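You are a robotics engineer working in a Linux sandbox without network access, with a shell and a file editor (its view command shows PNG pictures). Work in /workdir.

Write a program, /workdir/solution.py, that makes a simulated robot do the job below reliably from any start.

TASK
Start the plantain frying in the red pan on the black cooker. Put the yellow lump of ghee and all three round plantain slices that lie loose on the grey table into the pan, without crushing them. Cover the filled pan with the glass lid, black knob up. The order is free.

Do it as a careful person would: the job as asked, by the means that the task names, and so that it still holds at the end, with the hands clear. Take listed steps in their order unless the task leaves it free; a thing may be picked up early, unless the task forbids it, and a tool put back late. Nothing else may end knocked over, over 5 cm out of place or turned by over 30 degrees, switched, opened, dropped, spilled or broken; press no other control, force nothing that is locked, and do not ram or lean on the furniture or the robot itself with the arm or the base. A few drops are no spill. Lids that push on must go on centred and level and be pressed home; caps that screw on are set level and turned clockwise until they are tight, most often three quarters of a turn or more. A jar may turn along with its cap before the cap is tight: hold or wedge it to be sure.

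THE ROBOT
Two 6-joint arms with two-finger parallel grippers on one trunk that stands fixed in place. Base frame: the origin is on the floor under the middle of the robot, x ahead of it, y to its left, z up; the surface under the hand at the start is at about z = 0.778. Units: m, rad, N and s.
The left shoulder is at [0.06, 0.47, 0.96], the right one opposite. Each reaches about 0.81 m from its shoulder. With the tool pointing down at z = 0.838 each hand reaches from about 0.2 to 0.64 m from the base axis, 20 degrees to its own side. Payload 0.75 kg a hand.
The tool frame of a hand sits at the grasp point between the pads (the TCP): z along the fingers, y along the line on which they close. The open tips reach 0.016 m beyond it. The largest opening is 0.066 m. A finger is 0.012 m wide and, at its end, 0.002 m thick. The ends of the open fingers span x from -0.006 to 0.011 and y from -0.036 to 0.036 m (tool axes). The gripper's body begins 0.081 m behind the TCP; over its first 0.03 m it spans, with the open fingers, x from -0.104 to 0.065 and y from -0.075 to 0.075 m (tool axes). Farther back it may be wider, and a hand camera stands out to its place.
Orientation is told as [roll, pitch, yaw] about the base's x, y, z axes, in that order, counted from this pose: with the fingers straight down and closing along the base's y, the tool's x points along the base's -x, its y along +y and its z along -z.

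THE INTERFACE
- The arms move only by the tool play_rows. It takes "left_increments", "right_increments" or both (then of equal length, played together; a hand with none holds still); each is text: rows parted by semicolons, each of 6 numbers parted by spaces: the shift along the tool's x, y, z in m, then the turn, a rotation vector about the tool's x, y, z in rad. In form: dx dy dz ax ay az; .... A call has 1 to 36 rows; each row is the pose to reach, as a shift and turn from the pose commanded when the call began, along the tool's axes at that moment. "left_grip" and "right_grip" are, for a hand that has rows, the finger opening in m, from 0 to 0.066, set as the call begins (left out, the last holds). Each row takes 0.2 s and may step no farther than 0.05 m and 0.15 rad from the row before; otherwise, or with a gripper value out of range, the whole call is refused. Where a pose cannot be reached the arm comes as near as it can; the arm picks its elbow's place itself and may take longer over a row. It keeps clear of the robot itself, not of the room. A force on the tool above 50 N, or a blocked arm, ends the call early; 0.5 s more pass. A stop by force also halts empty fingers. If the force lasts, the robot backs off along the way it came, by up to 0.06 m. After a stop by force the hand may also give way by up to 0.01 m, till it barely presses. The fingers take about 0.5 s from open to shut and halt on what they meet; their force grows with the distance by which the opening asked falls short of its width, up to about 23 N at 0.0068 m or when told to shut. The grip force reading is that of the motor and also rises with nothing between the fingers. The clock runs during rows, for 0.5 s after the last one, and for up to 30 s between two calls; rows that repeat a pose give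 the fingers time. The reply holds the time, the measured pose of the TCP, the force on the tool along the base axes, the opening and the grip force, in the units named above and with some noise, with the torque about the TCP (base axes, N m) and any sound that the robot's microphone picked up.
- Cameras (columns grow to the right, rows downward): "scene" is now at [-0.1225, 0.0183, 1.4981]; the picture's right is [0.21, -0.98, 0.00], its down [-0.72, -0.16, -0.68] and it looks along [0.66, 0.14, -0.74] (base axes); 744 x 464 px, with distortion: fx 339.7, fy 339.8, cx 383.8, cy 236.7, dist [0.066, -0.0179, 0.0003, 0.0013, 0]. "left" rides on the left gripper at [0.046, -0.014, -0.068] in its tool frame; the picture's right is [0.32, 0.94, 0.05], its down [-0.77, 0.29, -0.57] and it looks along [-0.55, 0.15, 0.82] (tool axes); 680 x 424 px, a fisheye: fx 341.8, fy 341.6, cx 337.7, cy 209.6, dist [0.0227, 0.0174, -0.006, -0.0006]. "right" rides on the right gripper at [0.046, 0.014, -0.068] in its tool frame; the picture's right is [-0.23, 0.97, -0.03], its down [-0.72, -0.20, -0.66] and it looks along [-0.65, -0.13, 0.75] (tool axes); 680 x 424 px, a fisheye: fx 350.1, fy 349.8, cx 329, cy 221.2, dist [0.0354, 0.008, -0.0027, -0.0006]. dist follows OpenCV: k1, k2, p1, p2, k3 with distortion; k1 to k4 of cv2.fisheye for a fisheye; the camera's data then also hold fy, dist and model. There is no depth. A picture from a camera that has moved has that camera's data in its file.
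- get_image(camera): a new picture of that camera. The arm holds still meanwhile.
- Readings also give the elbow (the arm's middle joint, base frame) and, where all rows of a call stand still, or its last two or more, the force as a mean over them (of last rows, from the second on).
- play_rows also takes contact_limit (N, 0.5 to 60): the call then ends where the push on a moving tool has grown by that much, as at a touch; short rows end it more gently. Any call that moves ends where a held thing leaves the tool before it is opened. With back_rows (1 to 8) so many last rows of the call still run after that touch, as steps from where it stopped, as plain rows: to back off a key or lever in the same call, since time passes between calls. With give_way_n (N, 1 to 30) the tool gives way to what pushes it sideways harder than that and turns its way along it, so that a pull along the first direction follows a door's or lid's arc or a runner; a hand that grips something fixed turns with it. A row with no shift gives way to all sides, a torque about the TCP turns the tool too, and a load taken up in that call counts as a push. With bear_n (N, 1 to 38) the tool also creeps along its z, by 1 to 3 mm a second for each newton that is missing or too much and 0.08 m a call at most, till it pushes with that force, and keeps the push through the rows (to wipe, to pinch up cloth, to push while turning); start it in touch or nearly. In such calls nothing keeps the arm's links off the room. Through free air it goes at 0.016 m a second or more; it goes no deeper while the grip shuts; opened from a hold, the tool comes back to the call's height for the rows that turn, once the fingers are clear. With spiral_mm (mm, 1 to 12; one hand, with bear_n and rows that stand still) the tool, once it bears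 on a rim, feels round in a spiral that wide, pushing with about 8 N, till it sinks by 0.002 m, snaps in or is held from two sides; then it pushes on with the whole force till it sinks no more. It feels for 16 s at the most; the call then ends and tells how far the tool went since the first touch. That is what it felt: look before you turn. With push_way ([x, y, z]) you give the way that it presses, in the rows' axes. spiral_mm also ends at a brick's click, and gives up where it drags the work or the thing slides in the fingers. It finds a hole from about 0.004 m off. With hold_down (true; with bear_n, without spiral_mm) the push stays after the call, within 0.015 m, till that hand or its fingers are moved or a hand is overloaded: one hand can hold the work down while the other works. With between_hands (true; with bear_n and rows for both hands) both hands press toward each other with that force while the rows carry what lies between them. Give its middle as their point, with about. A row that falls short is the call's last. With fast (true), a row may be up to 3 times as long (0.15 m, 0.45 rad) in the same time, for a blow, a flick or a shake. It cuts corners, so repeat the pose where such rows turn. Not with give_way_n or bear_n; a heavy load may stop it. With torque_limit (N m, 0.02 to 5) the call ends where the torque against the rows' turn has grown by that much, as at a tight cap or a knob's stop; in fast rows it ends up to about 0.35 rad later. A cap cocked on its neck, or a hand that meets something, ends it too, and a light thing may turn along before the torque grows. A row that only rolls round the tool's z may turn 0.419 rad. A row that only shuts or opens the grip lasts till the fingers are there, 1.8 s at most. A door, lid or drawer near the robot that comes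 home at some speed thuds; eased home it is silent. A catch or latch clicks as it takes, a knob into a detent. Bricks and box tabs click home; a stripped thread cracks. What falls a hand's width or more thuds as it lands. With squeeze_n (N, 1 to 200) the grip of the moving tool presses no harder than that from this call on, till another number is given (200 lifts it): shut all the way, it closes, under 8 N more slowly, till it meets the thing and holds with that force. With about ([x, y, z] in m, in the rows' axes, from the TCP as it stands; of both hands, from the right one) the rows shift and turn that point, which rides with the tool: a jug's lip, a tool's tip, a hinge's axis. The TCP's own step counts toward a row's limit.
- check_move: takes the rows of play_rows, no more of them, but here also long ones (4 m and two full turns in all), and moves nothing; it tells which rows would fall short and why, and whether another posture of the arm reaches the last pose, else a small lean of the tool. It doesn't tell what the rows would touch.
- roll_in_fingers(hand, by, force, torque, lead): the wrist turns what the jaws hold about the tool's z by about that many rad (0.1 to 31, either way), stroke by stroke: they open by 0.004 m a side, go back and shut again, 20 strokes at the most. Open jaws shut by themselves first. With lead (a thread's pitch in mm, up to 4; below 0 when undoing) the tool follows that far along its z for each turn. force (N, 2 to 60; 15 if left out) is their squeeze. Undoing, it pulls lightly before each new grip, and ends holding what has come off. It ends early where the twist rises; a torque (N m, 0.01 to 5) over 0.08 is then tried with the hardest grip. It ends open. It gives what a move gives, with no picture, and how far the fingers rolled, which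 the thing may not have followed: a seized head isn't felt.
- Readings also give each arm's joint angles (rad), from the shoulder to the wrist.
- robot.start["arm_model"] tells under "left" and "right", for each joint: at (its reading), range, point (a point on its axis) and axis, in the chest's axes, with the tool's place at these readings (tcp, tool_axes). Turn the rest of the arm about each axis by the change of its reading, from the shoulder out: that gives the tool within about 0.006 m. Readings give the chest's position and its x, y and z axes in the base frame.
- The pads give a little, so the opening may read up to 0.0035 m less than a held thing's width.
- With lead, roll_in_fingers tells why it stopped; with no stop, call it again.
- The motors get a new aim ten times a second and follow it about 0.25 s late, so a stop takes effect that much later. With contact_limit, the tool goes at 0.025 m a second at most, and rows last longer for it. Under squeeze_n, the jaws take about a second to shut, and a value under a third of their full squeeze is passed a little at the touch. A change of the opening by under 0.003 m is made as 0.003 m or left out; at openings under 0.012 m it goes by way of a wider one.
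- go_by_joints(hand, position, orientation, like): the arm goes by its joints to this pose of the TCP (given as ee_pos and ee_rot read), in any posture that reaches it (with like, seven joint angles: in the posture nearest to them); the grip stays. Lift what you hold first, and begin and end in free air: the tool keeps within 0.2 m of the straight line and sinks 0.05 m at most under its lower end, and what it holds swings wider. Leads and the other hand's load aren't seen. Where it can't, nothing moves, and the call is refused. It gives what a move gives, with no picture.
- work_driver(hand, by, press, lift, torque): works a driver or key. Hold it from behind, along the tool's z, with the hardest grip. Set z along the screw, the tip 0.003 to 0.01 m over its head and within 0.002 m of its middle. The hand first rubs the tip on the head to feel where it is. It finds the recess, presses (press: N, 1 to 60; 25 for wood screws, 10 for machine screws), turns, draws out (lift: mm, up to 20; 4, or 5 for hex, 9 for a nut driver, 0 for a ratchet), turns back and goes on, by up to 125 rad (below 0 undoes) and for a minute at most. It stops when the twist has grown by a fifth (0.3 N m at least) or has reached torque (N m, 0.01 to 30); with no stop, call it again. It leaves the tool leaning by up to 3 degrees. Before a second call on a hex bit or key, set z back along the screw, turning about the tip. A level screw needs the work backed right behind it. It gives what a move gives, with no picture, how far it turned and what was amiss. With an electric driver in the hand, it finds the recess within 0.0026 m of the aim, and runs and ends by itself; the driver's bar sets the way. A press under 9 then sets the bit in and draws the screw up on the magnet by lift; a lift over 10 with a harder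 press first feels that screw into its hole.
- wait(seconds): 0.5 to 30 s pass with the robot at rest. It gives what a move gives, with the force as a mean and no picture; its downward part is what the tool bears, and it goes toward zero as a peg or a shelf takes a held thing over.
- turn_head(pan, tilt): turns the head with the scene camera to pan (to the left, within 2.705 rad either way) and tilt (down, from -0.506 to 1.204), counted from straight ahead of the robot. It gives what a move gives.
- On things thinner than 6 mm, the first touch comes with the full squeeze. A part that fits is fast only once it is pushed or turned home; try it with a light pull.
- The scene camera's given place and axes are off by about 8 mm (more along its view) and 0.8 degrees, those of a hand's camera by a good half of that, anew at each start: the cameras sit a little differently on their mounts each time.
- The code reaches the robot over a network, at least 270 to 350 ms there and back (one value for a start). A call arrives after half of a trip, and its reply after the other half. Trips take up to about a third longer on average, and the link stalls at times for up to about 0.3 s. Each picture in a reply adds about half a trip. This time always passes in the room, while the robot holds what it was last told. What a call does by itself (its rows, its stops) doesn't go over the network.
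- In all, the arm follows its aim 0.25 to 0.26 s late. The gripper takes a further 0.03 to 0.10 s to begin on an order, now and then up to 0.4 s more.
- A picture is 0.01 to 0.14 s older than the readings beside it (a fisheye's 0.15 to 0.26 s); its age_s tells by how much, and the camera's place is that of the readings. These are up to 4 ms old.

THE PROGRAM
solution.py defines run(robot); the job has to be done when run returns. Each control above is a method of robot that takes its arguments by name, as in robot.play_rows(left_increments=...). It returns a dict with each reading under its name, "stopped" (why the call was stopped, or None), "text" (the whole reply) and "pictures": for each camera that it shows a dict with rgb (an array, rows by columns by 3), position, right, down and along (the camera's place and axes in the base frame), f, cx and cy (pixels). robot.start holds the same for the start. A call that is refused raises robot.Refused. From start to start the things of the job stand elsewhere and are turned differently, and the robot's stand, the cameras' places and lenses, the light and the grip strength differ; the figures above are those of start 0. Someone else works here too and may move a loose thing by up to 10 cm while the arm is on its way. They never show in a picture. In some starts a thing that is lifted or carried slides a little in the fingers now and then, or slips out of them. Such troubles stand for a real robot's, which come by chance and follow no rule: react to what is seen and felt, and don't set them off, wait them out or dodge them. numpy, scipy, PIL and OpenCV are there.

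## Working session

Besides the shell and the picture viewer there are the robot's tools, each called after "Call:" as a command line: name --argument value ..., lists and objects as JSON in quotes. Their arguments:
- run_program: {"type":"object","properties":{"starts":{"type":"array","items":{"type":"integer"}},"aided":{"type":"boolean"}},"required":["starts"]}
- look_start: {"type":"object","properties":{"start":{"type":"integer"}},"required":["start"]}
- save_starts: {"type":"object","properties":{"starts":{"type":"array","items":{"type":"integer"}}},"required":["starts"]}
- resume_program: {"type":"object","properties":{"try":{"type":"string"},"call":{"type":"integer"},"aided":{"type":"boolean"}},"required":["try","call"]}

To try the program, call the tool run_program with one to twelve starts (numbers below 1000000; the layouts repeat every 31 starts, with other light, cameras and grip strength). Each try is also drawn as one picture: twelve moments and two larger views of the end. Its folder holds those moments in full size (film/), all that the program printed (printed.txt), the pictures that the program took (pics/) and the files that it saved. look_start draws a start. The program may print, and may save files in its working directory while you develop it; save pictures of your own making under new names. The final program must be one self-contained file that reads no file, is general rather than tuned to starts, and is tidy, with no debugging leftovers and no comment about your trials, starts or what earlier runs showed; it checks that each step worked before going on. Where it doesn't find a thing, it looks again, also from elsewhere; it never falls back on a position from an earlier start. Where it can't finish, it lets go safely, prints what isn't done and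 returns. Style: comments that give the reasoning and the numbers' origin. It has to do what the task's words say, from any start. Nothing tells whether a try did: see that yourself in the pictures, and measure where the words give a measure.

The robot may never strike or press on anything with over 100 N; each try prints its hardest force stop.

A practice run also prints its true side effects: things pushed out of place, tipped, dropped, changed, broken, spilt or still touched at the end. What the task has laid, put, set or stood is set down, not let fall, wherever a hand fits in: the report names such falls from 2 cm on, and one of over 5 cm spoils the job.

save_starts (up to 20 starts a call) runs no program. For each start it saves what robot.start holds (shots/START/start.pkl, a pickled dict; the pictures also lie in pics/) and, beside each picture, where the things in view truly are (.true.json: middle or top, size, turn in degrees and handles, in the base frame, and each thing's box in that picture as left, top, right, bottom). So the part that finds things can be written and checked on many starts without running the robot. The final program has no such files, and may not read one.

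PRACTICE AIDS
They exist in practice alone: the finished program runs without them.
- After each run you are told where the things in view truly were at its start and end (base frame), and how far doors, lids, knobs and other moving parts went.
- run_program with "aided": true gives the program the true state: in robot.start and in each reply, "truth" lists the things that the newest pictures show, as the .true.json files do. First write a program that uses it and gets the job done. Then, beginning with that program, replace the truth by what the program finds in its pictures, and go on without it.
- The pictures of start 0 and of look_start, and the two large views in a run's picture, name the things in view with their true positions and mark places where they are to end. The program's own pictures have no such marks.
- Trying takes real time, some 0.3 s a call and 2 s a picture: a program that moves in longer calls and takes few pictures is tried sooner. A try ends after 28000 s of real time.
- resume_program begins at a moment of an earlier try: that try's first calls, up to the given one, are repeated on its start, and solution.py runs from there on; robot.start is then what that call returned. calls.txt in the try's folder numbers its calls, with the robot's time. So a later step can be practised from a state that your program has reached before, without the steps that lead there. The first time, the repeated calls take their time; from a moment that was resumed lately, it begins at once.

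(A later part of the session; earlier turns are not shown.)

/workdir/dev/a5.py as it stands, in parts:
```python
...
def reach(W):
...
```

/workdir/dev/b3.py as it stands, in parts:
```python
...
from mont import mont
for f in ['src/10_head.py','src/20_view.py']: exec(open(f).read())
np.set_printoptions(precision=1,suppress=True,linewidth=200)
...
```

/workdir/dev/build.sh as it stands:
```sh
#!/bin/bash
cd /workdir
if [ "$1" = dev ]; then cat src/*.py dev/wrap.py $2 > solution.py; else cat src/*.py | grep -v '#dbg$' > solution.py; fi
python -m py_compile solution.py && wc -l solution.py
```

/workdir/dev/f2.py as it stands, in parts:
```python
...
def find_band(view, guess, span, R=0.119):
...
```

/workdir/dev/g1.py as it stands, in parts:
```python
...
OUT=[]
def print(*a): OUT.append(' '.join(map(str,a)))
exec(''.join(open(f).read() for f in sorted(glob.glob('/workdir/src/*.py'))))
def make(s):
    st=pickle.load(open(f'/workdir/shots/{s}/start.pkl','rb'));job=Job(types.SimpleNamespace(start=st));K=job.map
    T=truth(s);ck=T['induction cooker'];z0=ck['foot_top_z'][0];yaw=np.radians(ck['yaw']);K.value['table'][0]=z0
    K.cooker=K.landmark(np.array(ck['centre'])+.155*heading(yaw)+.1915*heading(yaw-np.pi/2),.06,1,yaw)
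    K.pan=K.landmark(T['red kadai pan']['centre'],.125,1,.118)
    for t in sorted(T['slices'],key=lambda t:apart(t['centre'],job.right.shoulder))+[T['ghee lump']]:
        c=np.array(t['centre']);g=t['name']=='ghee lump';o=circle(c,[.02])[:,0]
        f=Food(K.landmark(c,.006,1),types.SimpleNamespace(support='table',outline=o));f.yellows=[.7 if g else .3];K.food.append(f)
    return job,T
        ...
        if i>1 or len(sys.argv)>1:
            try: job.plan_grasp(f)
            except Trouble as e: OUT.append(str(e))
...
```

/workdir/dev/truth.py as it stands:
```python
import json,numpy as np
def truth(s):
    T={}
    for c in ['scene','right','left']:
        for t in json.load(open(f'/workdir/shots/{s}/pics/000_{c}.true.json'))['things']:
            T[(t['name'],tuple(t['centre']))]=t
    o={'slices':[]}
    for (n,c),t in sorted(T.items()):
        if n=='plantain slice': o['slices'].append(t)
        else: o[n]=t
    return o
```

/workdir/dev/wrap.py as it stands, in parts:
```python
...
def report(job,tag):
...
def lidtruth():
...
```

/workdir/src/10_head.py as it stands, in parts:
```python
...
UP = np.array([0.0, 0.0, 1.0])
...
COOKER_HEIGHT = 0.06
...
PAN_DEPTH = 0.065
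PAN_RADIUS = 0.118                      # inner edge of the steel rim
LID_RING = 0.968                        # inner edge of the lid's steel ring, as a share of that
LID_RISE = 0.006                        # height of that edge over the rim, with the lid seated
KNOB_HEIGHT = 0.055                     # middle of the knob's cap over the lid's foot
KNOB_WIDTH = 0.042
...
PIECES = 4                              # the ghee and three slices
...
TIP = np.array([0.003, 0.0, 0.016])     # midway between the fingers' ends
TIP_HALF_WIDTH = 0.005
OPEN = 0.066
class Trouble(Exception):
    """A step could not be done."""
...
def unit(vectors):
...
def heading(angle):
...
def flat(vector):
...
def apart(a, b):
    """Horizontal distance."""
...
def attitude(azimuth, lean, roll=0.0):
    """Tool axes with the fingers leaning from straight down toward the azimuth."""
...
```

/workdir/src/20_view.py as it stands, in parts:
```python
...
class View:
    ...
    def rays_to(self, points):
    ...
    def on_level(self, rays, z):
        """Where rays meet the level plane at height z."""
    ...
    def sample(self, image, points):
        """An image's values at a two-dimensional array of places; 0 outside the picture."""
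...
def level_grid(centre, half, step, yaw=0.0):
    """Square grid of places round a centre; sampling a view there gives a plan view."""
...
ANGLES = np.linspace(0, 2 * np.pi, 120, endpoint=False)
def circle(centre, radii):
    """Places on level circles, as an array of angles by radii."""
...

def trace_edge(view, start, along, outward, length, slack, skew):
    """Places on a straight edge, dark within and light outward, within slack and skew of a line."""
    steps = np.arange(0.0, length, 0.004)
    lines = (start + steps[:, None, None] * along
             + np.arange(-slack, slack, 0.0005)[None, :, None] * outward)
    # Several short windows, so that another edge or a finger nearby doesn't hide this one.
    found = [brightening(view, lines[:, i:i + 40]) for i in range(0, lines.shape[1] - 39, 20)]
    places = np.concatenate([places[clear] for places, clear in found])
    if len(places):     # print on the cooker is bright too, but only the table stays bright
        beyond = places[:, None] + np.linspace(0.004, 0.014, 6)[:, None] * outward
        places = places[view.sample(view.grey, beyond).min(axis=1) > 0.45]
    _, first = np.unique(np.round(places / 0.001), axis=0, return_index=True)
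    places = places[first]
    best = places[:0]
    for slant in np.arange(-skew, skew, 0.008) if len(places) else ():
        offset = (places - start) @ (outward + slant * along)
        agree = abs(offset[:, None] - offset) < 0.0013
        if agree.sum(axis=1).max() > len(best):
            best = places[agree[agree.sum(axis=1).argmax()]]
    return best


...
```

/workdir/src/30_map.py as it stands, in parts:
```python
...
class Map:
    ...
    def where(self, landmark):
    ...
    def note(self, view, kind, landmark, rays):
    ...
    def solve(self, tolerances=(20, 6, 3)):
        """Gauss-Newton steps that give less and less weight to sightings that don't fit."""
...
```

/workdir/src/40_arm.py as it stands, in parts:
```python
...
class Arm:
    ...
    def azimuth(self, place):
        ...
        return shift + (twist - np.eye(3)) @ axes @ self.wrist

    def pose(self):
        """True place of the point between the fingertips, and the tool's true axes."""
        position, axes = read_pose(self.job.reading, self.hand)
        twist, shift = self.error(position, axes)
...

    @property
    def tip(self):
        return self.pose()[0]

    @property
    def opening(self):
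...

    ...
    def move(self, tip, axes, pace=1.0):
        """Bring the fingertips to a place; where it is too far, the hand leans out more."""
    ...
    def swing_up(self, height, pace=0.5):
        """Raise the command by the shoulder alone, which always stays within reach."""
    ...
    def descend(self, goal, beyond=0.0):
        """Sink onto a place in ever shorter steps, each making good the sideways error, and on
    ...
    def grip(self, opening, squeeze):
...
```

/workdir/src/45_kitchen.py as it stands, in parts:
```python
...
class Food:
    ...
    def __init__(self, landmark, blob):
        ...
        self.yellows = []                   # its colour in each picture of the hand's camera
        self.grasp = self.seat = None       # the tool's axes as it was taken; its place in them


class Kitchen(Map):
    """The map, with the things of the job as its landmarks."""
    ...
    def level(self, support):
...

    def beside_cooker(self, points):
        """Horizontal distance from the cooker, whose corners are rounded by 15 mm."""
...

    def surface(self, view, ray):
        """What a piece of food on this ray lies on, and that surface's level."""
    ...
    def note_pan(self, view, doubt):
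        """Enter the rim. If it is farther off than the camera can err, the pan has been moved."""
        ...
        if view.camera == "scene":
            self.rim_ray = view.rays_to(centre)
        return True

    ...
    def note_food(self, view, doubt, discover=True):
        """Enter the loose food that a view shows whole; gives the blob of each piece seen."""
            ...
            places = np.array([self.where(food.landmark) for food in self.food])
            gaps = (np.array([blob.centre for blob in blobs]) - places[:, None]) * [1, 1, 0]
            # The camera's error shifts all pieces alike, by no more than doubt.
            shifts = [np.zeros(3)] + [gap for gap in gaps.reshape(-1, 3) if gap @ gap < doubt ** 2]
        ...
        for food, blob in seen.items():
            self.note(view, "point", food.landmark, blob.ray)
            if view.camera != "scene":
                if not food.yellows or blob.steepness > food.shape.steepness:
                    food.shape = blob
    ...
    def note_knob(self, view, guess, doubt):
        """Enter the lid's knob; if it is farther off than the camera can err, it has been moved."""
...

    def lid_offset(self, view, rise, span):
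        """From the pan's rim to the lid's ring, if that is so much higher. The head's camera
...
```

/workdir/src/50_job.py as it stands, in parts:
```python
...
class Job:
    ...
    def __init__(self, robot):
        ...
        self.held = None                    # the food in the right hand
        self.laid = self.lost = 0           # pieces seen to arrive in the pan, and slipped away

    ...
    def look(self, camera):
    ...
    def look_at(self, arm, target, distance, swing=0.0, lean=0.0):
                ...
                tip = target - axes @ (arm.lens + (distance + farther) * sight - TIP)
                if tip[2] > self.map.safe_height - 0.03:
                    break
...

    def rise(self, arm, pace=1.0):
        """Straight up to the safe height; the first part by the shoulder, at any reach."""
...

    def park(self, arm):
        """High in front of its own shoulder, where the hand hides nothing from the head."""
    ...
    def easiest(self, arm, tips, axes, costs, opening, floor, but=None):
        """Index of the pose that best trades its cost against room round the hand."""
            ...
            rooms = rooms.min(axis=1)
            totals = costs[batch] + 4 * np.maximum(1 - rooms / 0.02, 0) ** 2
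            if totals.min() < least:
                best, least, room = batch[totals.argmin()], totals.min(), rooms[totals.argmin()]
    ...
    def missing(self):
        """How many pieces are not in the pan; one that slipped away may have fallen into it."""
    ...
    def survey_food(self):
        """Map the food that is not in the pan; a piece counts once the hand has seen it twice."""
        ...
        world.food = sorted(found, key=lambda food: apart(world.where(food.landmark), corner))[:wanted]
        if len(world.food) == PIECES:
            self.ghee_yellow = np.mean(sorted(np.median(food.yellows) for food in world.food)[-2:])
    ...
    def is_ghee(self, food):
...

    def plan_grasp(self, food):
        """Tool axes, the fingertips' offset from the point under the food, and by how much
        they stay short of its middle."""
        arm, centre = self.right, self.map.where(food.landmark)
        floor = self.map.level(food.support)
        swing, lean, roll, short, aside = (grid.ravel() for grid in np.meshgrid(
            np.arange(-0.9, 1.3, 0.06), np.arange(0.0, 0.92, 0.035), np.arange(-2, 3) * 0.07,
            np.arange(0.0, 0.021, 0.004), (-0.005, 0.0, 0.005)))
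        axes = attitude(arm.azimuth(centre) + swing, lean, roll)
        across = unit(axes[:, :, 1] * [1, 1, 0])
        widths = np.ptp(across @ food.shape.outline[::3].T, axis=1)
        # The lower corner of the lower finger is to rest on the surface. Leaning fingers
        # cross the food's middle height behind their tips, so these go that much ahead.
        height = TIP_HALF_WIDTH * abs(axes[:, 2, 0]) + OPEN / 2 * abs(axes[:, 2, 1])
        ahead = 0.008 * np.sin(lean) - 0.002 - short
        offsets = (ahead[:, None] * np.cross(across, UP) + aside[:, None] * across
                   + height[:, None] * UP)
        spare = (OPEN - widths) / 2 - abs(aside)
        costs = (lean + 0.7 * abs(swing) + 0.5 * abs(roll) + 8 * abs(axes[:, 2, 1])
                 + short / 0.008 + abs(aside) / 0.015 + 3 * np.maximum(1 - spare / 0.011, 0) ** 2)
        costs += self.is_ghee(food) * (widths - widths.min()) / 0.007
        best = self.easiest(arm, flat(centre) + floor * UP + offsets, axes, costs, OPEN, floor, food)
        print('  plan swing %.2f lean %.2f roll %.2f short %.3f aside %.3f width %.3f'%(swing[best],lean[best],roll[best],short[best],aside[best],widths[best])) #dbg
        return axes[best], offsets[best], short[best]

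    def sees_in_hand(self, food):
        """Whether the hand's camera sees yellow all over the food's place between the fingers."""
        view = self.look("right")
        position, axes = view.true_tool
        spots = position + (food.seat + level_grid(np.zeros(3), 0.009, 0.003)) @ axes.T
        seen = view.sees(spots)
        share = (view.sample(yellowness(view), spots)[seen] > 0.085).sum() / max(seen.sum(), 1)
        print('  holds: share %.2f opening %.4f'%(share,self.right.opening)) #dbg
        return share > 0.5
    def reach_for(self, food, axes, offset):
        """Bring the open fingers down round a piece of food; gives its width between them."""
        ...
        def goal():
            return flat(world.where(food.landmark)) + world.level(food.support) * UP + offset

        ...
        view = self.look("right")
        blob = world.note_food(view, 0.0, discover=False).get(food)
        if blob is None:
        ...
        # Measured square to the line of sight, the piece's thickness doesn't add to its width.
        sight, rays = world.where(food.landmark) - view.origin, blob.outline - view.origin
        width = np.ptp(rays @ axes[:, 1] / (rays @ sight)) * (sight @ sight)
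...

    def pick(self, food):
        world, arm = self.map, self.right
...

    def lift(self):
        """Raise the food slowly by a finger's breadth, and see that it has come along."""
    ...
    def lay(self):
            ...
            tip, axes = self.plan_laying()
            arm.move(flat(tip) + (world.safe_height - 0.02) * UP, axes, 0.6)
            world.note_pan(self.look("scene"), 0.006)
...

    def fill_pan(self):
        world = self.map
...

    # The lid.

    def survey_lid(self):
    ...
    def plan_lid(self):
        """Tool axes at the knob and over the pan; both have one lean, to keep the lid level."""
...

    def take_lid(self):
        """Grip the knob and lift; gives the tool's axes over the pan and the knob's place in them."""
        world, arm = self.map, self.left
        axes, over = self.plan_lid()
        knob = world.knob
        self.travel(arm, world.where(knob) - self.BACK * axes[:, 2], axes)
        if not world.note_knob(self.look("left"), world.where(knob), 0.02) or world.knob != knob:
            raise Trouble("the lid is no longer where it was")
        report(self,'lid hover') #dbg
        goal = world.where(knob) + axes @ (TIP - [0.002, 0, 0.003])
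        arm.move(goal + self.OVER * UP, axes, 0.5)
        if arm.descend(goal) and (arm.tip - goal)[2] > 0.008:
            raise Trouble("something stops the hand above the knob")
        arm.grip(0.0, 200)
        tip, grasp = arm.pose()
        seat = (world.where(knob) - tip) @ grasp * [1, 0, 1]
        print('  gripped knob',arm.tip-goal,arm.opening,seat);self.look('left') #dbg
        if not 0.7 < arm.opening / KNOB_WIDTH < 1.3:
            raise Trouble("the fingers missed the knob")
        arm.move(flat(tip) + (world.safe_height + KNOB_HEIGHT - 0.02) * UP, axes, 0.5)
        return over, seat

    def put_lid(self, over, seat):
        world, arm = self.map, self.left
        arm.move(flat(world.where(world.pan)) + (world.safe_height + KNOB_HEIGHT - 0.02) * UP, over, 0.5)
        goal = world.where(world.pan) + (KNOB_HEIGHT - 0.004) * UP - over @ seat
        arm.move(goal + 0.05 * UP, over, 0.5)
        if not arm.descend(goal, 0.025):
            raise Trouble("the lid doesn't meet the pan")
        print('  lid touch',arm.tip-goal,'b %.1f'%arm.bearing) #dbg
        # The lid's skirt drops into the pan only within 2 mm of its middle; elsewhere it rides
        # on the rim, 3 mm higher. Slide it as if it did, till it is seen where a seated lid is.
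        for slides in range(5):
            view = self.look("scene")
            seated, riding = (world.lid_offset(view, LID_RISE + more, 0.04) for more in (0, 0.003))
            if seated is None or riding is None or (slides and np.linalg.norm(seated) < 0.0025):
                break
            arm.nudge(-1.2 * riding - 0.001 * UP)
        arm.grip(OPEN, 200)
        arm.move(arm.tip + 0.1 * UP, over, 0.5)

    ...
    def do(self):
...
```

```bash
cd /workdir && cp -r src dev/src_014 && python - <<'EOF'
import re
def sub(f,a,b,n=1):
    s=open(f).read(); assert s.count(a)>=1,(f,a); open(f,'w').write(s.replace(a,b) if n==0 else s.replace(a,b,n))
def between(f,a,b,new):
    s=open(f).read(); i=s.index(a); j=s.index(b,i) if b else len(s); open(f,'w').write(s[:i]+new+s[j:])

# head
between('src/10_head.py','LID_RING =','KNOB_HEIGHT','''LID_RADIUS = 0.119                      # middle of the lid's steel band
LID_RISE = 0.004                        # height of that band over the rim, with the lid seated
''')
# view
sub('src/20_view.py','def trace_edge(','''def find_band(view, guess, span):
    """Centre of the pan's rim or of the lid's steel band, as a narrow light ring at that level."""
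    step = 0.001
    grid = level_grid(guess, span + LID_RADIUS + 0.02, step)
    # In blue, the pan's red wall is dark too. The top-hat keeps what is under 23 mm wide.
    disc = cv2.getStructuringElement(cv2.MORPH_ELLIPSE, (23, 23))
    narrow = cv2.morphologyEx(view.sample(view.rgb[..., 2].copy(), grid), cv2.MORPH_TOPHAT, disc)
    scores = []
    for radius in LID_RADIUS * np.linspace(0.98, 1.02, 5):
        distance = np.linalg.norm(level_grid(np.zeros(3), radius + 0.01, step), axis=2)
        band = np.exp(-0.5 * ((distance - radius) / 0.003) ** 2)
        scores.append(cv2.filter2D(np.minimum(narrow, 0.6), -1, band / band.sum())
                      * (np.linalg.norm(grid - guess, axis=2) <= span))
    score = max(scores, key=np.max)
    peak = np.maximum(score - 0.95 * score.max(), 1e-12)
    return np.tensordot(peak, grid, 2) / peak.sum()


def trace_edge(''')
# kitchen
K='src/45_kitchen.py'
sub(K,'self.rim_ray = view.rays_to(centre)','self.rim_ray = view.rays_to(find_band(view, centre, 0.01))')
between(K,'    def lid_offset',None,'''    def lid_offset(self, view, rise):
        """From the pan's rim to the lid's band, if that is so much higher. The head's camera
        has seen both from one place, so its error drops out."""
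        seated = view.on_level(self.rim_ray, self.where(self.pan)[2]) + rise * UP
        print('  lid ring',find_band(view, seated, 0.05) - seated);lidtruth() #dbg
        return find_band(view, seated, 0.05) - seated


''')
sub(K,'''        self.grasp = self.seat = None ''','''        self.last = None                    # the view and the ray of the newest sighting
        self.grasp = self.seat = None ''')
sub(K,'''            self.note(view, "point", food.landmark, blob.ray)
''','''            self.note(view, "point", food.landmark, blob.ray)
            food.last = view, blob.ray
''')
sub(K,'''    def beside_cooker(''','''    def spot(self, food):
        """A piece's place, on the line of its newest sighting in case it was moved a little."""
        view, ray = food.last
        sight = view.axes @ ray
        return view.origin + sight * (sight @ (self.where(food.landmark) - view.origin))

    def beside_cooker(''')
EOF
grep -n "hover\|plan swing\|food shift" runs/014_start14/trace.txt | cut -c1-220 | sed -n 1,40p; grep -n 'report' runs/014_start0/trace.txt | cut -c1-250
```

```text
21:  food shift [ 3.66   -2.4341 -0.    ] matched 2 of 2
27:  food shift [ 0.2883 18.7166 -0.    ] matched 4 of 4
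30:  plan swing -0.00 lean 0.74 roll 0.00 short 0.000 aside 0.000 width 0.040
36:  food shift [0. 0. 0.] matched 0 of 4
53:  food shift [ 3.4771 -1.9198 -0.    ] matched 2 of 2
60:  food shift [0.1364 4.1039 0.    ] matched 4 of 4
64:  plan swing -0.00 lean 0.70 roll 0.00 short 0.000 aside 0.000 width 0.039
70:  food shift [0. 0. 0.] matched 1 of 4
71:  report hover table 23.8 corner [-12.    5.1  23.4] pan [-5.   1.3 22.3] [-11.    0.5  21.4] [-9.6  4.6 24. ] [-14.6   1.5  24. ] [-6.2  5.8 23.7]
122:  plan swing 0.24 lean 0.77 roll 0.00 short 0.000 aside 0.000 width 0.039
127:  food shift [0. 0. 0.] matched 0 of 3
143:  food shift [ 2.9053 -2.6409 -0.    ] matched 1 of 1
150:  food shift [-2.5308 -0.2982  0.    ] matched 3 of 3
154:  plan swing 0.30 lean 0.74 roll 0.00 short 0.000 aside 0.000 width 0.039
160:  food shift [0. 0. 0.] matched 0 of 3
176:  food shift [ 3.7267 -2.1459 -0.    ] matched 1 of 1
183:  food shift [-0.9019  0.9148  0.    ] matched 3 of 3
186:  plan swing 0.30 lean 0.74 roll 0.00 short 0.000 aside 0.000 width 0.039
192:  food shift [0. 0. 0.] matched 0 of 3
208:  food shift [ 3.2958 -1.853  -0.    ] matched 1 of 1
215:  food shift [-0.7025  0.8468  0.    ] matched 3 of 3
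218:  plan swing 0.30 lean 0.74 roll 0.00 short 0.000 aside 0.000 width 0.039
224:  food shift [0. 0. 0.] matched 0 of 3
240:  food shift [ 3.6594 -1.1726 -0.    ] matched 1 of 1
247:  food shift [-2.0234 -0.47    0.    ] matched 3 of 3
250:  plan swing 0.30 lean 0.74 roll 0.00 short 0.000 aside 0.000 width 0.040
256:  food shift [0. 0. 0.] matched 0 of 3
272:  food shift [ 3.4217 -0.1664  0.    ] matched 1 of 1
279:  food shift [-1.4055 -0.2411  0.    ] matched 3 of 3
282:  plan swing 0.30 lean 0.77 roll 0.00 short 0.000 aside 0.000 width 0.039
288:  food shift [0. 0. 0.] matched 0 of 3
304:  food shift [3.3837 0.1026 0.    ] matched 1 of 1
311:  food shift [-1.8206  0.0884  0.    ] matched 3 of 3
314:  plan swing 0.30 lean 0.77 roll 0.00 short 0.000 aside 0.000 width 0.039
320:  food shift [0. 0. 0.] matched 0 of 3
343:  report lid hover table 25.3 corner [-14.    0.5  25.4] pan [-6.4 -2.1 25.1] [-13.9   0.   23. ] [-11.8   3.6  25.9] [-18.1   0.9  26.4] knob [ 2.3 -8.5 23.9]
37:  report survey table -2.7 corner [ 5.2 -1.2 -3. ] pan [ 9.2  2.  -3.9] [ 8.3 -2.6 -4.2] [ 8.1 -2.  -2. ] [ 7.7 -3.6 -2.1] [ 7.6 -2.7 -1.8]
46:  report hover table -1.9 corner [ 4.6 -2.4 -2.2] pan [ 8.6  1.7 -2.9] [ 8.2 -4.2 -3.7] [ 7.8 -3.4 -1.2] [ 7.4 -5.3 -1.3] [ 7.2 -4.5 -0.8]
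98:  report hover table 7.2 corner [-0.7 -2.6  6.3] pan [ 4.1 -1.6  5.1] [ 1.5 -6.1  5.7] [ 1.5 -4.5  7.7] [ 0.2 -6.5  7.8]
147:  report hover table 5.3 corner [-0.9 -3.1  4.5] pan [ 3.5 -1.7  3.8] [ 1.5 -6.1  3.9] [ 0.5 -6.7  6.1]
213:  report survey table 3.9 corner [-1.4 -3.3  3. ] pan [ 3.  -1.8  2.4] [ 1.1 -5.5  2.3]
222:  report hover table 2.4 corner [-2.4 -3.   1.6] pan [ 2.1 -1.9  1.1] [-0.4 -3.3  1.8]
281:  report lid hover table 2.6 corner [-2.4 -0.9  1.7] pan [1.4 0.3 1.4] knob [1.7 0.9 3.8]
```

```bash
cd /workdir && cat > dev/ed.py <<'EOF'
def sub(f,a,b):
    s=open(f).read(); assert s.count(a)==1,(f,s.count(a),a); open(f,'w').write(s.replace(a,b))
def between(f,a,b,new):
    s=open(f).read(); assert s.count(a)==1,(f,s.count(a),a); i=s.index(a); j=s.index(b,i) if b else len(s); open(f,'w').write(s[:i]+new+s[j:])
H,V,M,A,K,J=('/workdir/src/'+n+'.py' for n in '10_head 20_view 30_map 40_arm 45_kitchen 50_job'.split())
EOF
cd dev && python - <<'EOF'
from ed import *
sub(J,'if tip[2] > self.map.safe_height - 0.03:','if tip[2] > self.high(arm) - 0.03:')
between(J,'    def rise(self','    def park(','''    def high(self, arm):
        """The height for travel: 4 cm over the pan's handles, even for a hand that trails its
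        command by 4 cm. The left hand allows for the lid, be it in the hand or on the pan."""
        handles = self.map.table + COOKER_HEIGHT + PAN_DEPTH * Kitchen.PAN_PROFILE[-1, 1]
        return handles + 0.08 + (arm is self.left) * (KNOB_HEIGHT - 0.02)

    def rise(self, arm, pace=1.0):
        """Straight up to that height; the first part by the shoulder, at any reach."""
        if arm.tip[2] < self.high(arm) - 0.07:
            arm.swing_up(0.09, min(pace, 0.5))
        tip, axes = arm.pose()
        if tip[2] < self.high(arm) - 0.045:
            arm.move(flat(tip) + self.high(arm) * UP, axes, pace)

    def travel(self, arm, tip, axes, pace=1.0):
        """Up, across over everything, and down."""
        self.rise(arm, pace)
        if tip[2] < self.high(arm):
            arm.move(flat(tip) + self.high(arm) * UP, axes, pace)
        arm.move(tip, axes, pace)

''')
between(K,'    @property\n    def safe_height','    def spot','')
between(J,'    def plan_grasp','    def sees_in_hand','''    def plan_grasp(self, food):
        """Tool axes, the fingertips' offset from the point under the food, and the share of
        its width that they get hold of: less than 1 where they stay short of its middle."""
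        arm, centre = self.right, self.map.where(food.landmark)
        floor, outline = self.map.level(food.support), food.shape.outline
        swing, lean, roll = (grid.ravel() for grid in np.meshgrid(
            np.arange(-0.9, 1.3, 0.06), np.arange(0.0, 1.02, 0.035), np.arange(-3, 4) * 0.07))
        axes = attitude(arm.azimuth(centre) + swing, lean, roll)
        across = unit(axes[:, :, 1] * [1, 1, 0])
        along = np.cross(across, UP)
        width, length = (np.ptp(ways @ outline.T, axis=1) for ways in (across, along))
        # The lower corner of the lower finger is to rest on the surface. Leaning fingers
        # cross the food's middle height behind their tips, so these go that much ahead.
        height = TIP_HALF_WIDTH * abs(axes[:, 2, 0]) + OPEN / 2 * abs(axes[:, 2, 1])
        offsets = (0.008 * np.sin(lean) - 0.002)[:, None] * along + height[:, None] * UP
        costs = (lean + 0.7 * abs(swing) + 0.5 * abs(roll) + 8 * abs(axes[:, 2, 1])
                 + self.is_ghee(food) * (width - width.min()) / 0.007)

        # Where reach or room is scarce, the tips may stay short of the middle or beside it.
        i, short, aside = (grid.ravel() for grid in np.meshgrid(
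            np.arange(len(axes)), np.arange(0.0, 0.022, 0.0035), np.arange(-3, 4) * 0.004))
        offsets = offsets[i] - short[:, None] * along[i] + aside[:, None] * across[i]
        # The tips' leading corners lie 7 mm beyond the middle when they are not short at all.
        chord = np.sqrt(1 - np.clip((short - 0.007) / (length[i] / 2), 0, 1) ** 2)
        spare = (OPEN - chord * width[i]) / 2 - abs(aside)
        costs = (costs[i] + short / 0.008 + 12 * (1 - chord) + abs(aside) / 0.015
                 + 3 * np.maximum(1 - spare / 0.011, 0) ** 2)
        best = self.easiest(arm, flat(centre) + floor * UP + offsets, axes[i], costs, OPEN, floor,
                            food)
        print('  plan swing %.2f lean %.2f roll %.2f short %.3f aside %.3f width %.3f'%(swing[i[best]],lean[i[best]],roll[i[best]],short[best],aside[best],width[i[best]])) #dbg
        return axes[i[best]], offsets[best], chord[best]

''')
sub(J,'return flat(world.where(food.landmark)) + world.level','return flat(world.spot(food)) + world.level')
sub(J,'world.note_food(view, 0.0, discover=False)','world.note_food(view, 0.02, discover=False)')
sub(J,'sight, rays = world.where(food.landmark) - view.origin','sight, rays = world.spot(food) - view.origin')
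between(J,'    def pick(self','    def lift(','''    def pick(self, food, axes, offset, chord):
        world, arm = self.map, self.right
        width = chord * self.reach_for(food, axes, offset)
        tip, food.grasp = arm.pose()
        food.seat = TIP + (world.spot(food) - tip) @ food.grasp * [1, 0, 1]
        if not self.sees_in_hand(food):
            raise Trouble("a piece of food is not between the fingers")
        self.held = food
        world.food.remove(food)
        # The ghee yields even to this light force, and a slice does so in time. So the opening
        # stops the fingers too: 3.5 mm for the pads' give, and 2 mm a side to nip the food.
        arm.grip(width - 0.0075, 1.8)
        for _ in range(4):
            print('  gripped',arm.tip-self.goal,'opening',arm.opening,'b %.1f'%arm.bearing) #dbg
            if arm.opening < width - 0.001:
                break
            arm.swing_up(0.005, 0.1)            # the tips still drag on the table
        self.look('right') #dbg

    def draw_nearer(self):
        """Slide a piece that is held only by its edge back and to the right, away from the
        cooker, to where the hand can take it properly."""
        arm, self.held, self.map.food = self.right, None, []
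        tip, axes = arm.pose()
        arm.move(tip - 0.045 * heading(arm.azimuth(tip) + 0.7) + 0.025 * UP, axes, 0.15)
        print('  drawn',arm.tip-tip,arm.opening);self.look('right') #dbg
        arm.grip(OPEN, 200)

''')
sub(J,'(world.safe_height - 0.02) * UP, axes, 0.6)','(self.high(arm) - 0.02) * UP, axes, 0.6)')
between(J,'    def fill_pan','    # The lid.','''    def fetch_next(self):
        world = self.map

        def order(food):
            # The hand's camera passes low over the places of nearer pieces, so those go first.
            # The ghee goes last: as it melts, foam and steam hide what is in the pan.
            return self.is_ghee(food), apart(world.where(food.landmark), self.right.shoulder)

        obstacle = Trouble("no more food is seen")
        for food in sorted(world.food, key=order):
            try:
                axes, offset, chord = self.plan_grasp(food)
            except Trouble as trouble:
                obstacle = trouble
                continue
            self.pick(food, axes, offset, chord)
            return self.lay() if chord > 0.995 else self.draw_nearer()
        self.patience -= 3                      # more looks are unlikely to change this
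        raise obstacle

    def fill_pan(self):
        while self.missing() and self.patience > 0:
            try:
                if self.held:
                    self.lay()
                    continue
                if not self.map.food:
                    self.patience -= 1
                    self.survey_food()
                if self.missing():
                    self.fetch_next()
            except Trouble as trouble:
                print(f"Looking again: {trouble}.")
                self.patience -= 1
                if not self.held:
                    self.map.food = []

''')
sub(J,'''        self.laid = self.lost = 0 ''','''        self.patience = 20
        self.laid = self.lost = 0 ''')
sub(J,'''        if len(world.food) == PIECES:''','''        self.lost = min(self.lost, PIECES - self.laid - len(world.food))
        if len(world.food) == PIECES:''')
between(J,'    def take_lid','    def do(','''    def take_lid(self):
        """Grip the knob; gives the tool's axes over the pan and the knob's place in them."""
        world, arm = self.map, self.left
        axes, over = self.plan_lid()
        knob = world.knob
        self.travel(arm, world.where(knob) - self.BACK * axes[:, 2], axes)
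        if not world.note_knob(self.look("left"), world.where(knob), 0.02) or world.knob != knob:
            raise Trouble("the lid is no longer where it was")
        report(self,'lid hover') #dbg
        # So deep, the pads are wide enough to keep the lid from swinging, and clear the glass.
        goal = world.where(knob) + axes @ [0.001, 0.0, 0.019]
        arm.move(goal + self.OVER * UP, axes, 0.5)
        if arm.descend(goal) and (arm.tip - goal)[2] > 0.012:
            raise Trouble("something stops the hand above the knob")
        arm.grip(0.0, 200)
        tip, grasp = arm.pose()
        print('  gripped knob',arm.tip-goal,arm.opening,'b %.1f'%arm.bearing);self.look('left') #dbg
        if not self.holds_lid():
            raise Trouble("the fingers missed the knob")
        return over, (world.where(knob) - tip) @ grasp * [1, 0, 1]

    def holds_lid(self):
        return 0.7 < self.left.opening / KNOB_WIDTH < 1.3

    def put_lid(self, over, seat):
        world, arm = self.map, self.left
        self.rise(arm, 0.6)
        world.note_pan(self.look("scene"), 0.006)
        world.solve()
        goal = world.where(world.pan) + (KNOB_HEIGHT - 0.004) * UP - over @ seat
        self.travel(arm, goal + self.OVER * UP, over, 0.7)
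        # The lid's skirt drops into the pan only within 2 mm of its middle; elsewhere it rides
        # on the rim, 3 mm higher. Sliding it would drag the pan, so it is lifted and set anew.
        for tries_left in range(4, -1, -1):
            if not arm.descend(goal, 0.025) or (arm.tip - goal)[2] > 0.025:
                raise Trouble("the lid doesn't meet the pan's rim")
            print('  lid touch',arm.tip-goal,'b %.1f'%arm.bearing) #dbg
            arm.grip(OPEN, 200)
            offset = world.lid_offset(self.look("scene"), LID_RISE)
            if np.linalg.norm(offset) < 0.0022 or not tries_left:
                return
            arm.grip(0.0, 200)
            print('  gripped',arm.opening) #dbg
            if not self.holds_lid():
                raise Trouble("the fingers missed the knob")
            goal = arm.tip - world.lid_offset(self.look("scene"), LID_RISE + 0.003)
            arm.swing_up(0.055)

    def cover(self):
        for _ in range(5):
            try:
                if not self.holds_lid():
                    self.left.grip(OPEN, 200)
                    self.park(self.left)
                    self.survey_lid()
                    hold = self.take_lid()
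                self.put_lid(*hold)
                self.park(self.left)
                if np.linalg.norm(self.map.lid_offset(self.look("scene"), LID_RISE)) < 0.008:
                    return True
            except Trouble as trouble:
                print(f"Looking again: {trouble}.")
        return False

''')
between(K,'            gaps = (np.array([blob.centre','            # The camera','''            sights = unit(places - view.origin)[:, None]
            gaps = np.array([blob.centre for blob in blobs]) - places[:, None]
            gaps -= sights * (gaps * sights).sum(axis=2, keepdims=True)     # square to the sight
''')
sub('g1.py',"o=circle(c,[.02])[:,0]","q=np.array(t['corners'])-c;u,v=flat(q[0]+q[1])/2,flat(q[1]+q[2])/2;u,v=sorted((u,v),key=np.linalg.norm);u=np.cross(unit(v),UP);o=c+np.cos(ANGLES)[:,None]*unit(u)*(.0205 if g else .0185)+np.sin(ANGLES)[:,None]*unit(v)*(.0255 if g else .0185)")
sub('g1.py',"try: job.plan_grasp(f)","t0=time.time()\n            try: job.plan_grasp(f);OUT.insert(0,'%.0fs'%(time.time()-t0))")
EOF
(for g in "0 1 2 3 4 5 6 7" "8 9 10 11 12 13 14 15" "16 17 18 19 20 21 22 23" "24 25 26 27 28 29 30"; do python g1.py $g | cut -d'|' -f1,4,5 > /tmp/g_${g%% *}.txt & done; wait); cat /tmp/g_{0,8,16,24}.txt; nproc
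```

```text
 0 | r 0.654 1s cost 0.74 room 0.0194 swing -0.00 lean 0.56 | r 0.619 1s cost 1.92 room 0.0126 swing -0.00 lean 0.14 roll 0.07
 1 | r 0.675 1s cost 0.95 room 0.0194 swing -0.00 lean 0.56 | r 0.637 1s cost 2.26 room 0.0158 swing 0.96 lean 0.60
 2 | r 0.692 1s cost 1.15 room 0.0178 swing -0.00 lean 0.60 | r 0.658 1s cost 2.42 room 0.0139 swing 0.84 lean 0.74
 3 | r 0.734 1s cost 1.98 room 0.0173 swing -0.00 lean 0.77 roll 0.07 | r 0.710 1s cost 3.77 room 0.0088 swing 0.60 lean 0.88 short 0.004
 4 | r 0.694 1s cost 1.17 room 0.0178 swing -0.00 lean 0.60 | r 0.656 1s cost 2.54 room 0.0165 swing 0.96 lean 0.63
 5 | r 0.673 1s cost 0.92 room 0.0194 swing -0.00 lean 0.56 | r 0.635 1s cost 2.24 room 0.0158 swing 0.96 lean 0.63
 6 | r 0.719 1s cost 1.69 room 0.0146 swing -0.00 lean 0.67 | r 0.683 2s cost 3.51 room 0.0115 swing 0.78 lean 0.81 aside -0.004
 7 | r 0.652 1s cost 0.71 room 0.0194 swing -0.00 lean 0.56 | r 0.619 1s cost 1.93 room 0.0151 swing 0.84 lean 0.67
 8 | r 0.723 1s cost 1.77 room 0.0188 swing -0.00 lean 0.74 roll 0.07 | r 0.694 1s cost 2.89 room 0.0119 swing 0.72 lean 0.84
 9 | r 0.696 1s cost 1.19 room 0.0178 swing -0.00 lean 0.60 | r 0.660 1s cost 2.41 room 0.0141 swing 0.84 lean 0.74
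10 | r 0.669 1s cost 0.87 room 0.0194 swing -0.00 lean 0.56 | r 0.635 1s cost 2.08 room 0.0148 swing 0.84 lean 0.67
11 | r 0.690 1s cost 1.12 room 0.0178 swing -0.00 lean 0.60 | r 0.657 1s cost 2.29 room 0.0155 swing 0.84 lean 0.67
12 | r 0.698 1s cost 1.23 room 0.0178 swing -0.00 lean 0.60 | r 0.659 1s cost 2.69 room 0.0129 swing 0.90 lean 0.74
13 | r 0.706 1s cost 1.35 room 0.0178 swing -0.00 lean 0.60 | r 0.662 2s cost 3.18 room 0.0114 swing 0.96 lean 0.81
14 | r 0.765 1s cost 5.82 room 0.0089 swing -0.00 lean 0.95 roll 0.21 short 0.011 | r 0.723 cost 5.63 room 0.0000 the hand has no room at [ 0.72 -0.16 0.78]
15 | r 0.633 0s cost 0.56 room 0.0194 swing -0.00 lean 0.56 | r 0.595 1s cost 1.17 room 0.0187 swing -0.06 lean 0.04
16 | r 0.753 1s cost 3.49 room 0.0162 swing -0.00 lean 0.88 roll 0.14 short 0.007 | r 0.717 cost 5.44 room 0.0000 the hand has no room at [ 0.66 -0.07 0.78]
17 | r 0.703 1s cost 1.31 room 0.0178 swing -0.00 lean 0.60 | r 0.667 1s cost 2.74 room 0.0136 swing 0.90 lean 0.74
18 | r 0.713 1s cost 1.50 room 0.0162 swing -0.00 lean 0.63 | r 0.676 1s cost 3.07 room 0.0110 swing 0.84 lean 0.81
19 | r 0.866 [ 0.86 -0.15 0.78] is out of the right arm's reach | r 0.825 [ 0.8 -0.12 0.78] is out of the right arm's reach
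20 | r 0.647 1s cost 0.67 room 0.0194 swing -0.00 lean 0.56 | r 0.605 1s cost 1.32 room 0.0176 swing -0.00 lean 0.07
21 | r 0.733 1s cost 1.93 room 0.0188 swing -0.00 lean 0.74 roll 0.07 | r 0.702 1s cost 3.60 room 0.0102 swing 0.66 lean 0.88 aside -0.004
22 | r 0.684 1s cost 1.05 room 0.0194 swing -0.00 lean 0.56 | r 0.643 1s cost 2.55 room 0.0141 swing 0.96 lean 0.70
23 | r 0.716 1s cost 1.48 room 0.0186 swing -0.24 lean 0.77 | r 0.673 1s cost 3.97 room 0.0090 swing 0.90 lean 0.88 short 0.004
24 | r 0.651 1s cost 0.71 room 0.0194 swing -0.00 lean 0.56 | r 0.614 1s cost 2.02 room 0.0161 swing 0.96 lean 0.60
25 | r 0.664 1s cost 0.82 room 0.0194 swing -0.00 lean 0.56 | r 0.630 1s cost 2.13 room 0.0146 swing 0.84 lean 0.70
26 | r 0.698 1s cost 1.23 room 0.0178 swing -0.00 lean 0.60 | r 0.659 1s cost 2.63 room 0.0135 swing 0.90 lean 0.77
27 | r 0.667 1s cost 0.86 room 0.0194 swing -0.00 lean 0.56 | r 0.627 1s cost 2.20 room 0.0166 swing 1.02 lean 0.60
28 | r 0.727 1s cost 1.84 room 0.0188 swing -0.00 lean 0.74 roll 0.07 | r 0.686 cost 5.27 room 0.0000 the hand has no room at [ 0.68 -0.17 0.79]
29 | r 0.650 1s cost 0.70 room 0.0194 swing -0.00 lean 0.56 | r 0.614 1s cost 1.65 room 0.0143 swing -0.06 lean 0.11
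30 | r 0.696 1s cost 1.20 room 0.0178 swing -0.00 lean 0.60 | r 0.653 1s cost 2.61 room 0.0159 swing 1.02 lean 0.67
2
```

```bash
cd /workdir/dev && python - <<'EOF'
from ed import *
sub(J,'''            totals = costs[batch] + 4 * np.maximum(1 - rooms / 0.02, 0) ** 2
''','''            shares = np.clip(rooms / 0.02, 1e-6, 1)
            totals = costs[batch] + 3 * (1 - shares) ** 2 / np.sqrt(shares)
''')
EOF
(for g in "0 3 6 14 13" "16 21 23 28"; do python g1.py $g | cut -d'|' -f1,4,5 > /tmp/g_${g%% *}.txt & done; wait); cat /tmp/g_{0,16}.txt
```

```text
 0 | r 0.654 0s cost 0.74 room 0.0194 swing -0.00 lean 0.56 | r 0.619 0s cost 1.89 room 0.0126 swing -0.00 lean 0.14 roll 0.07
 3 | r 0.734 0s cost 1.97 room 0.0173 swing -0.00 lean 0.77 roll 0.07 | r 0.710 1s cost 3.94 room 0.0088 swing 0.60 lean 0.88 short 0.004
 6 | r 0.719 0s cost 1.66 room 0.0146 swing -0.00 lean 0.67 | r 0.683 1s cost 3.50 room 0.0115 swing 0.78 lean 0.81 aside -0.004
14 | r 0.765 0s cost 5.97 room 0.0089 swing -0.00 lean 0.95 roll 0.21 short 0.011 | r 0.723 2s cost 12.58 room 0.0054 swing 0.54 lean 0.88 roll -0.14 short 0.021 aside -0.012
13 | r 0.706 0s cost 1.34 room 0.0178 swing -0.00 lean 0.60 | r 0.662 1s cost 3.18 room 0.0114 swing 0.96 lean 0.81
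16 | r 0.753 0s cost 3.46 room 0.0162 swing -0.00 lean 0.88 roll 0.14 short 0.007 | r 0.717 2s cost 7.74 room 0.0089 swing 0.60 lean 0.88 short 0.018 aside -0.008
21 | r 0.733 0s cost 1.93 room 0.0188 swing -0.00 lean 0.74 roll 0.07 | r 0.702 1s cost 3.62 room 0.0122 swing 0.66 lean 0.84 short 0.004 aside -0.004
23 | r 0.716 0s cost 1.47 room 0.0186 swing -0.24 lean 0.77 | r 0.673 1s cost 4.11 room 0.0090 swing 0.90 lean 0.88 short 0.004
28 | r 0.727 0s cost 1.84 room 0.0188 swing -0.00 lean 0.74 roll 0.07 | r 0.686 1s cost 5.30 room 0.0108 swing 0.78 lean 0.74 roll -0.07 short 0.011 aside -0.004
```

```bash
cd /workdir && dev/build.sh dev
```

```text
1497 solution.py
```

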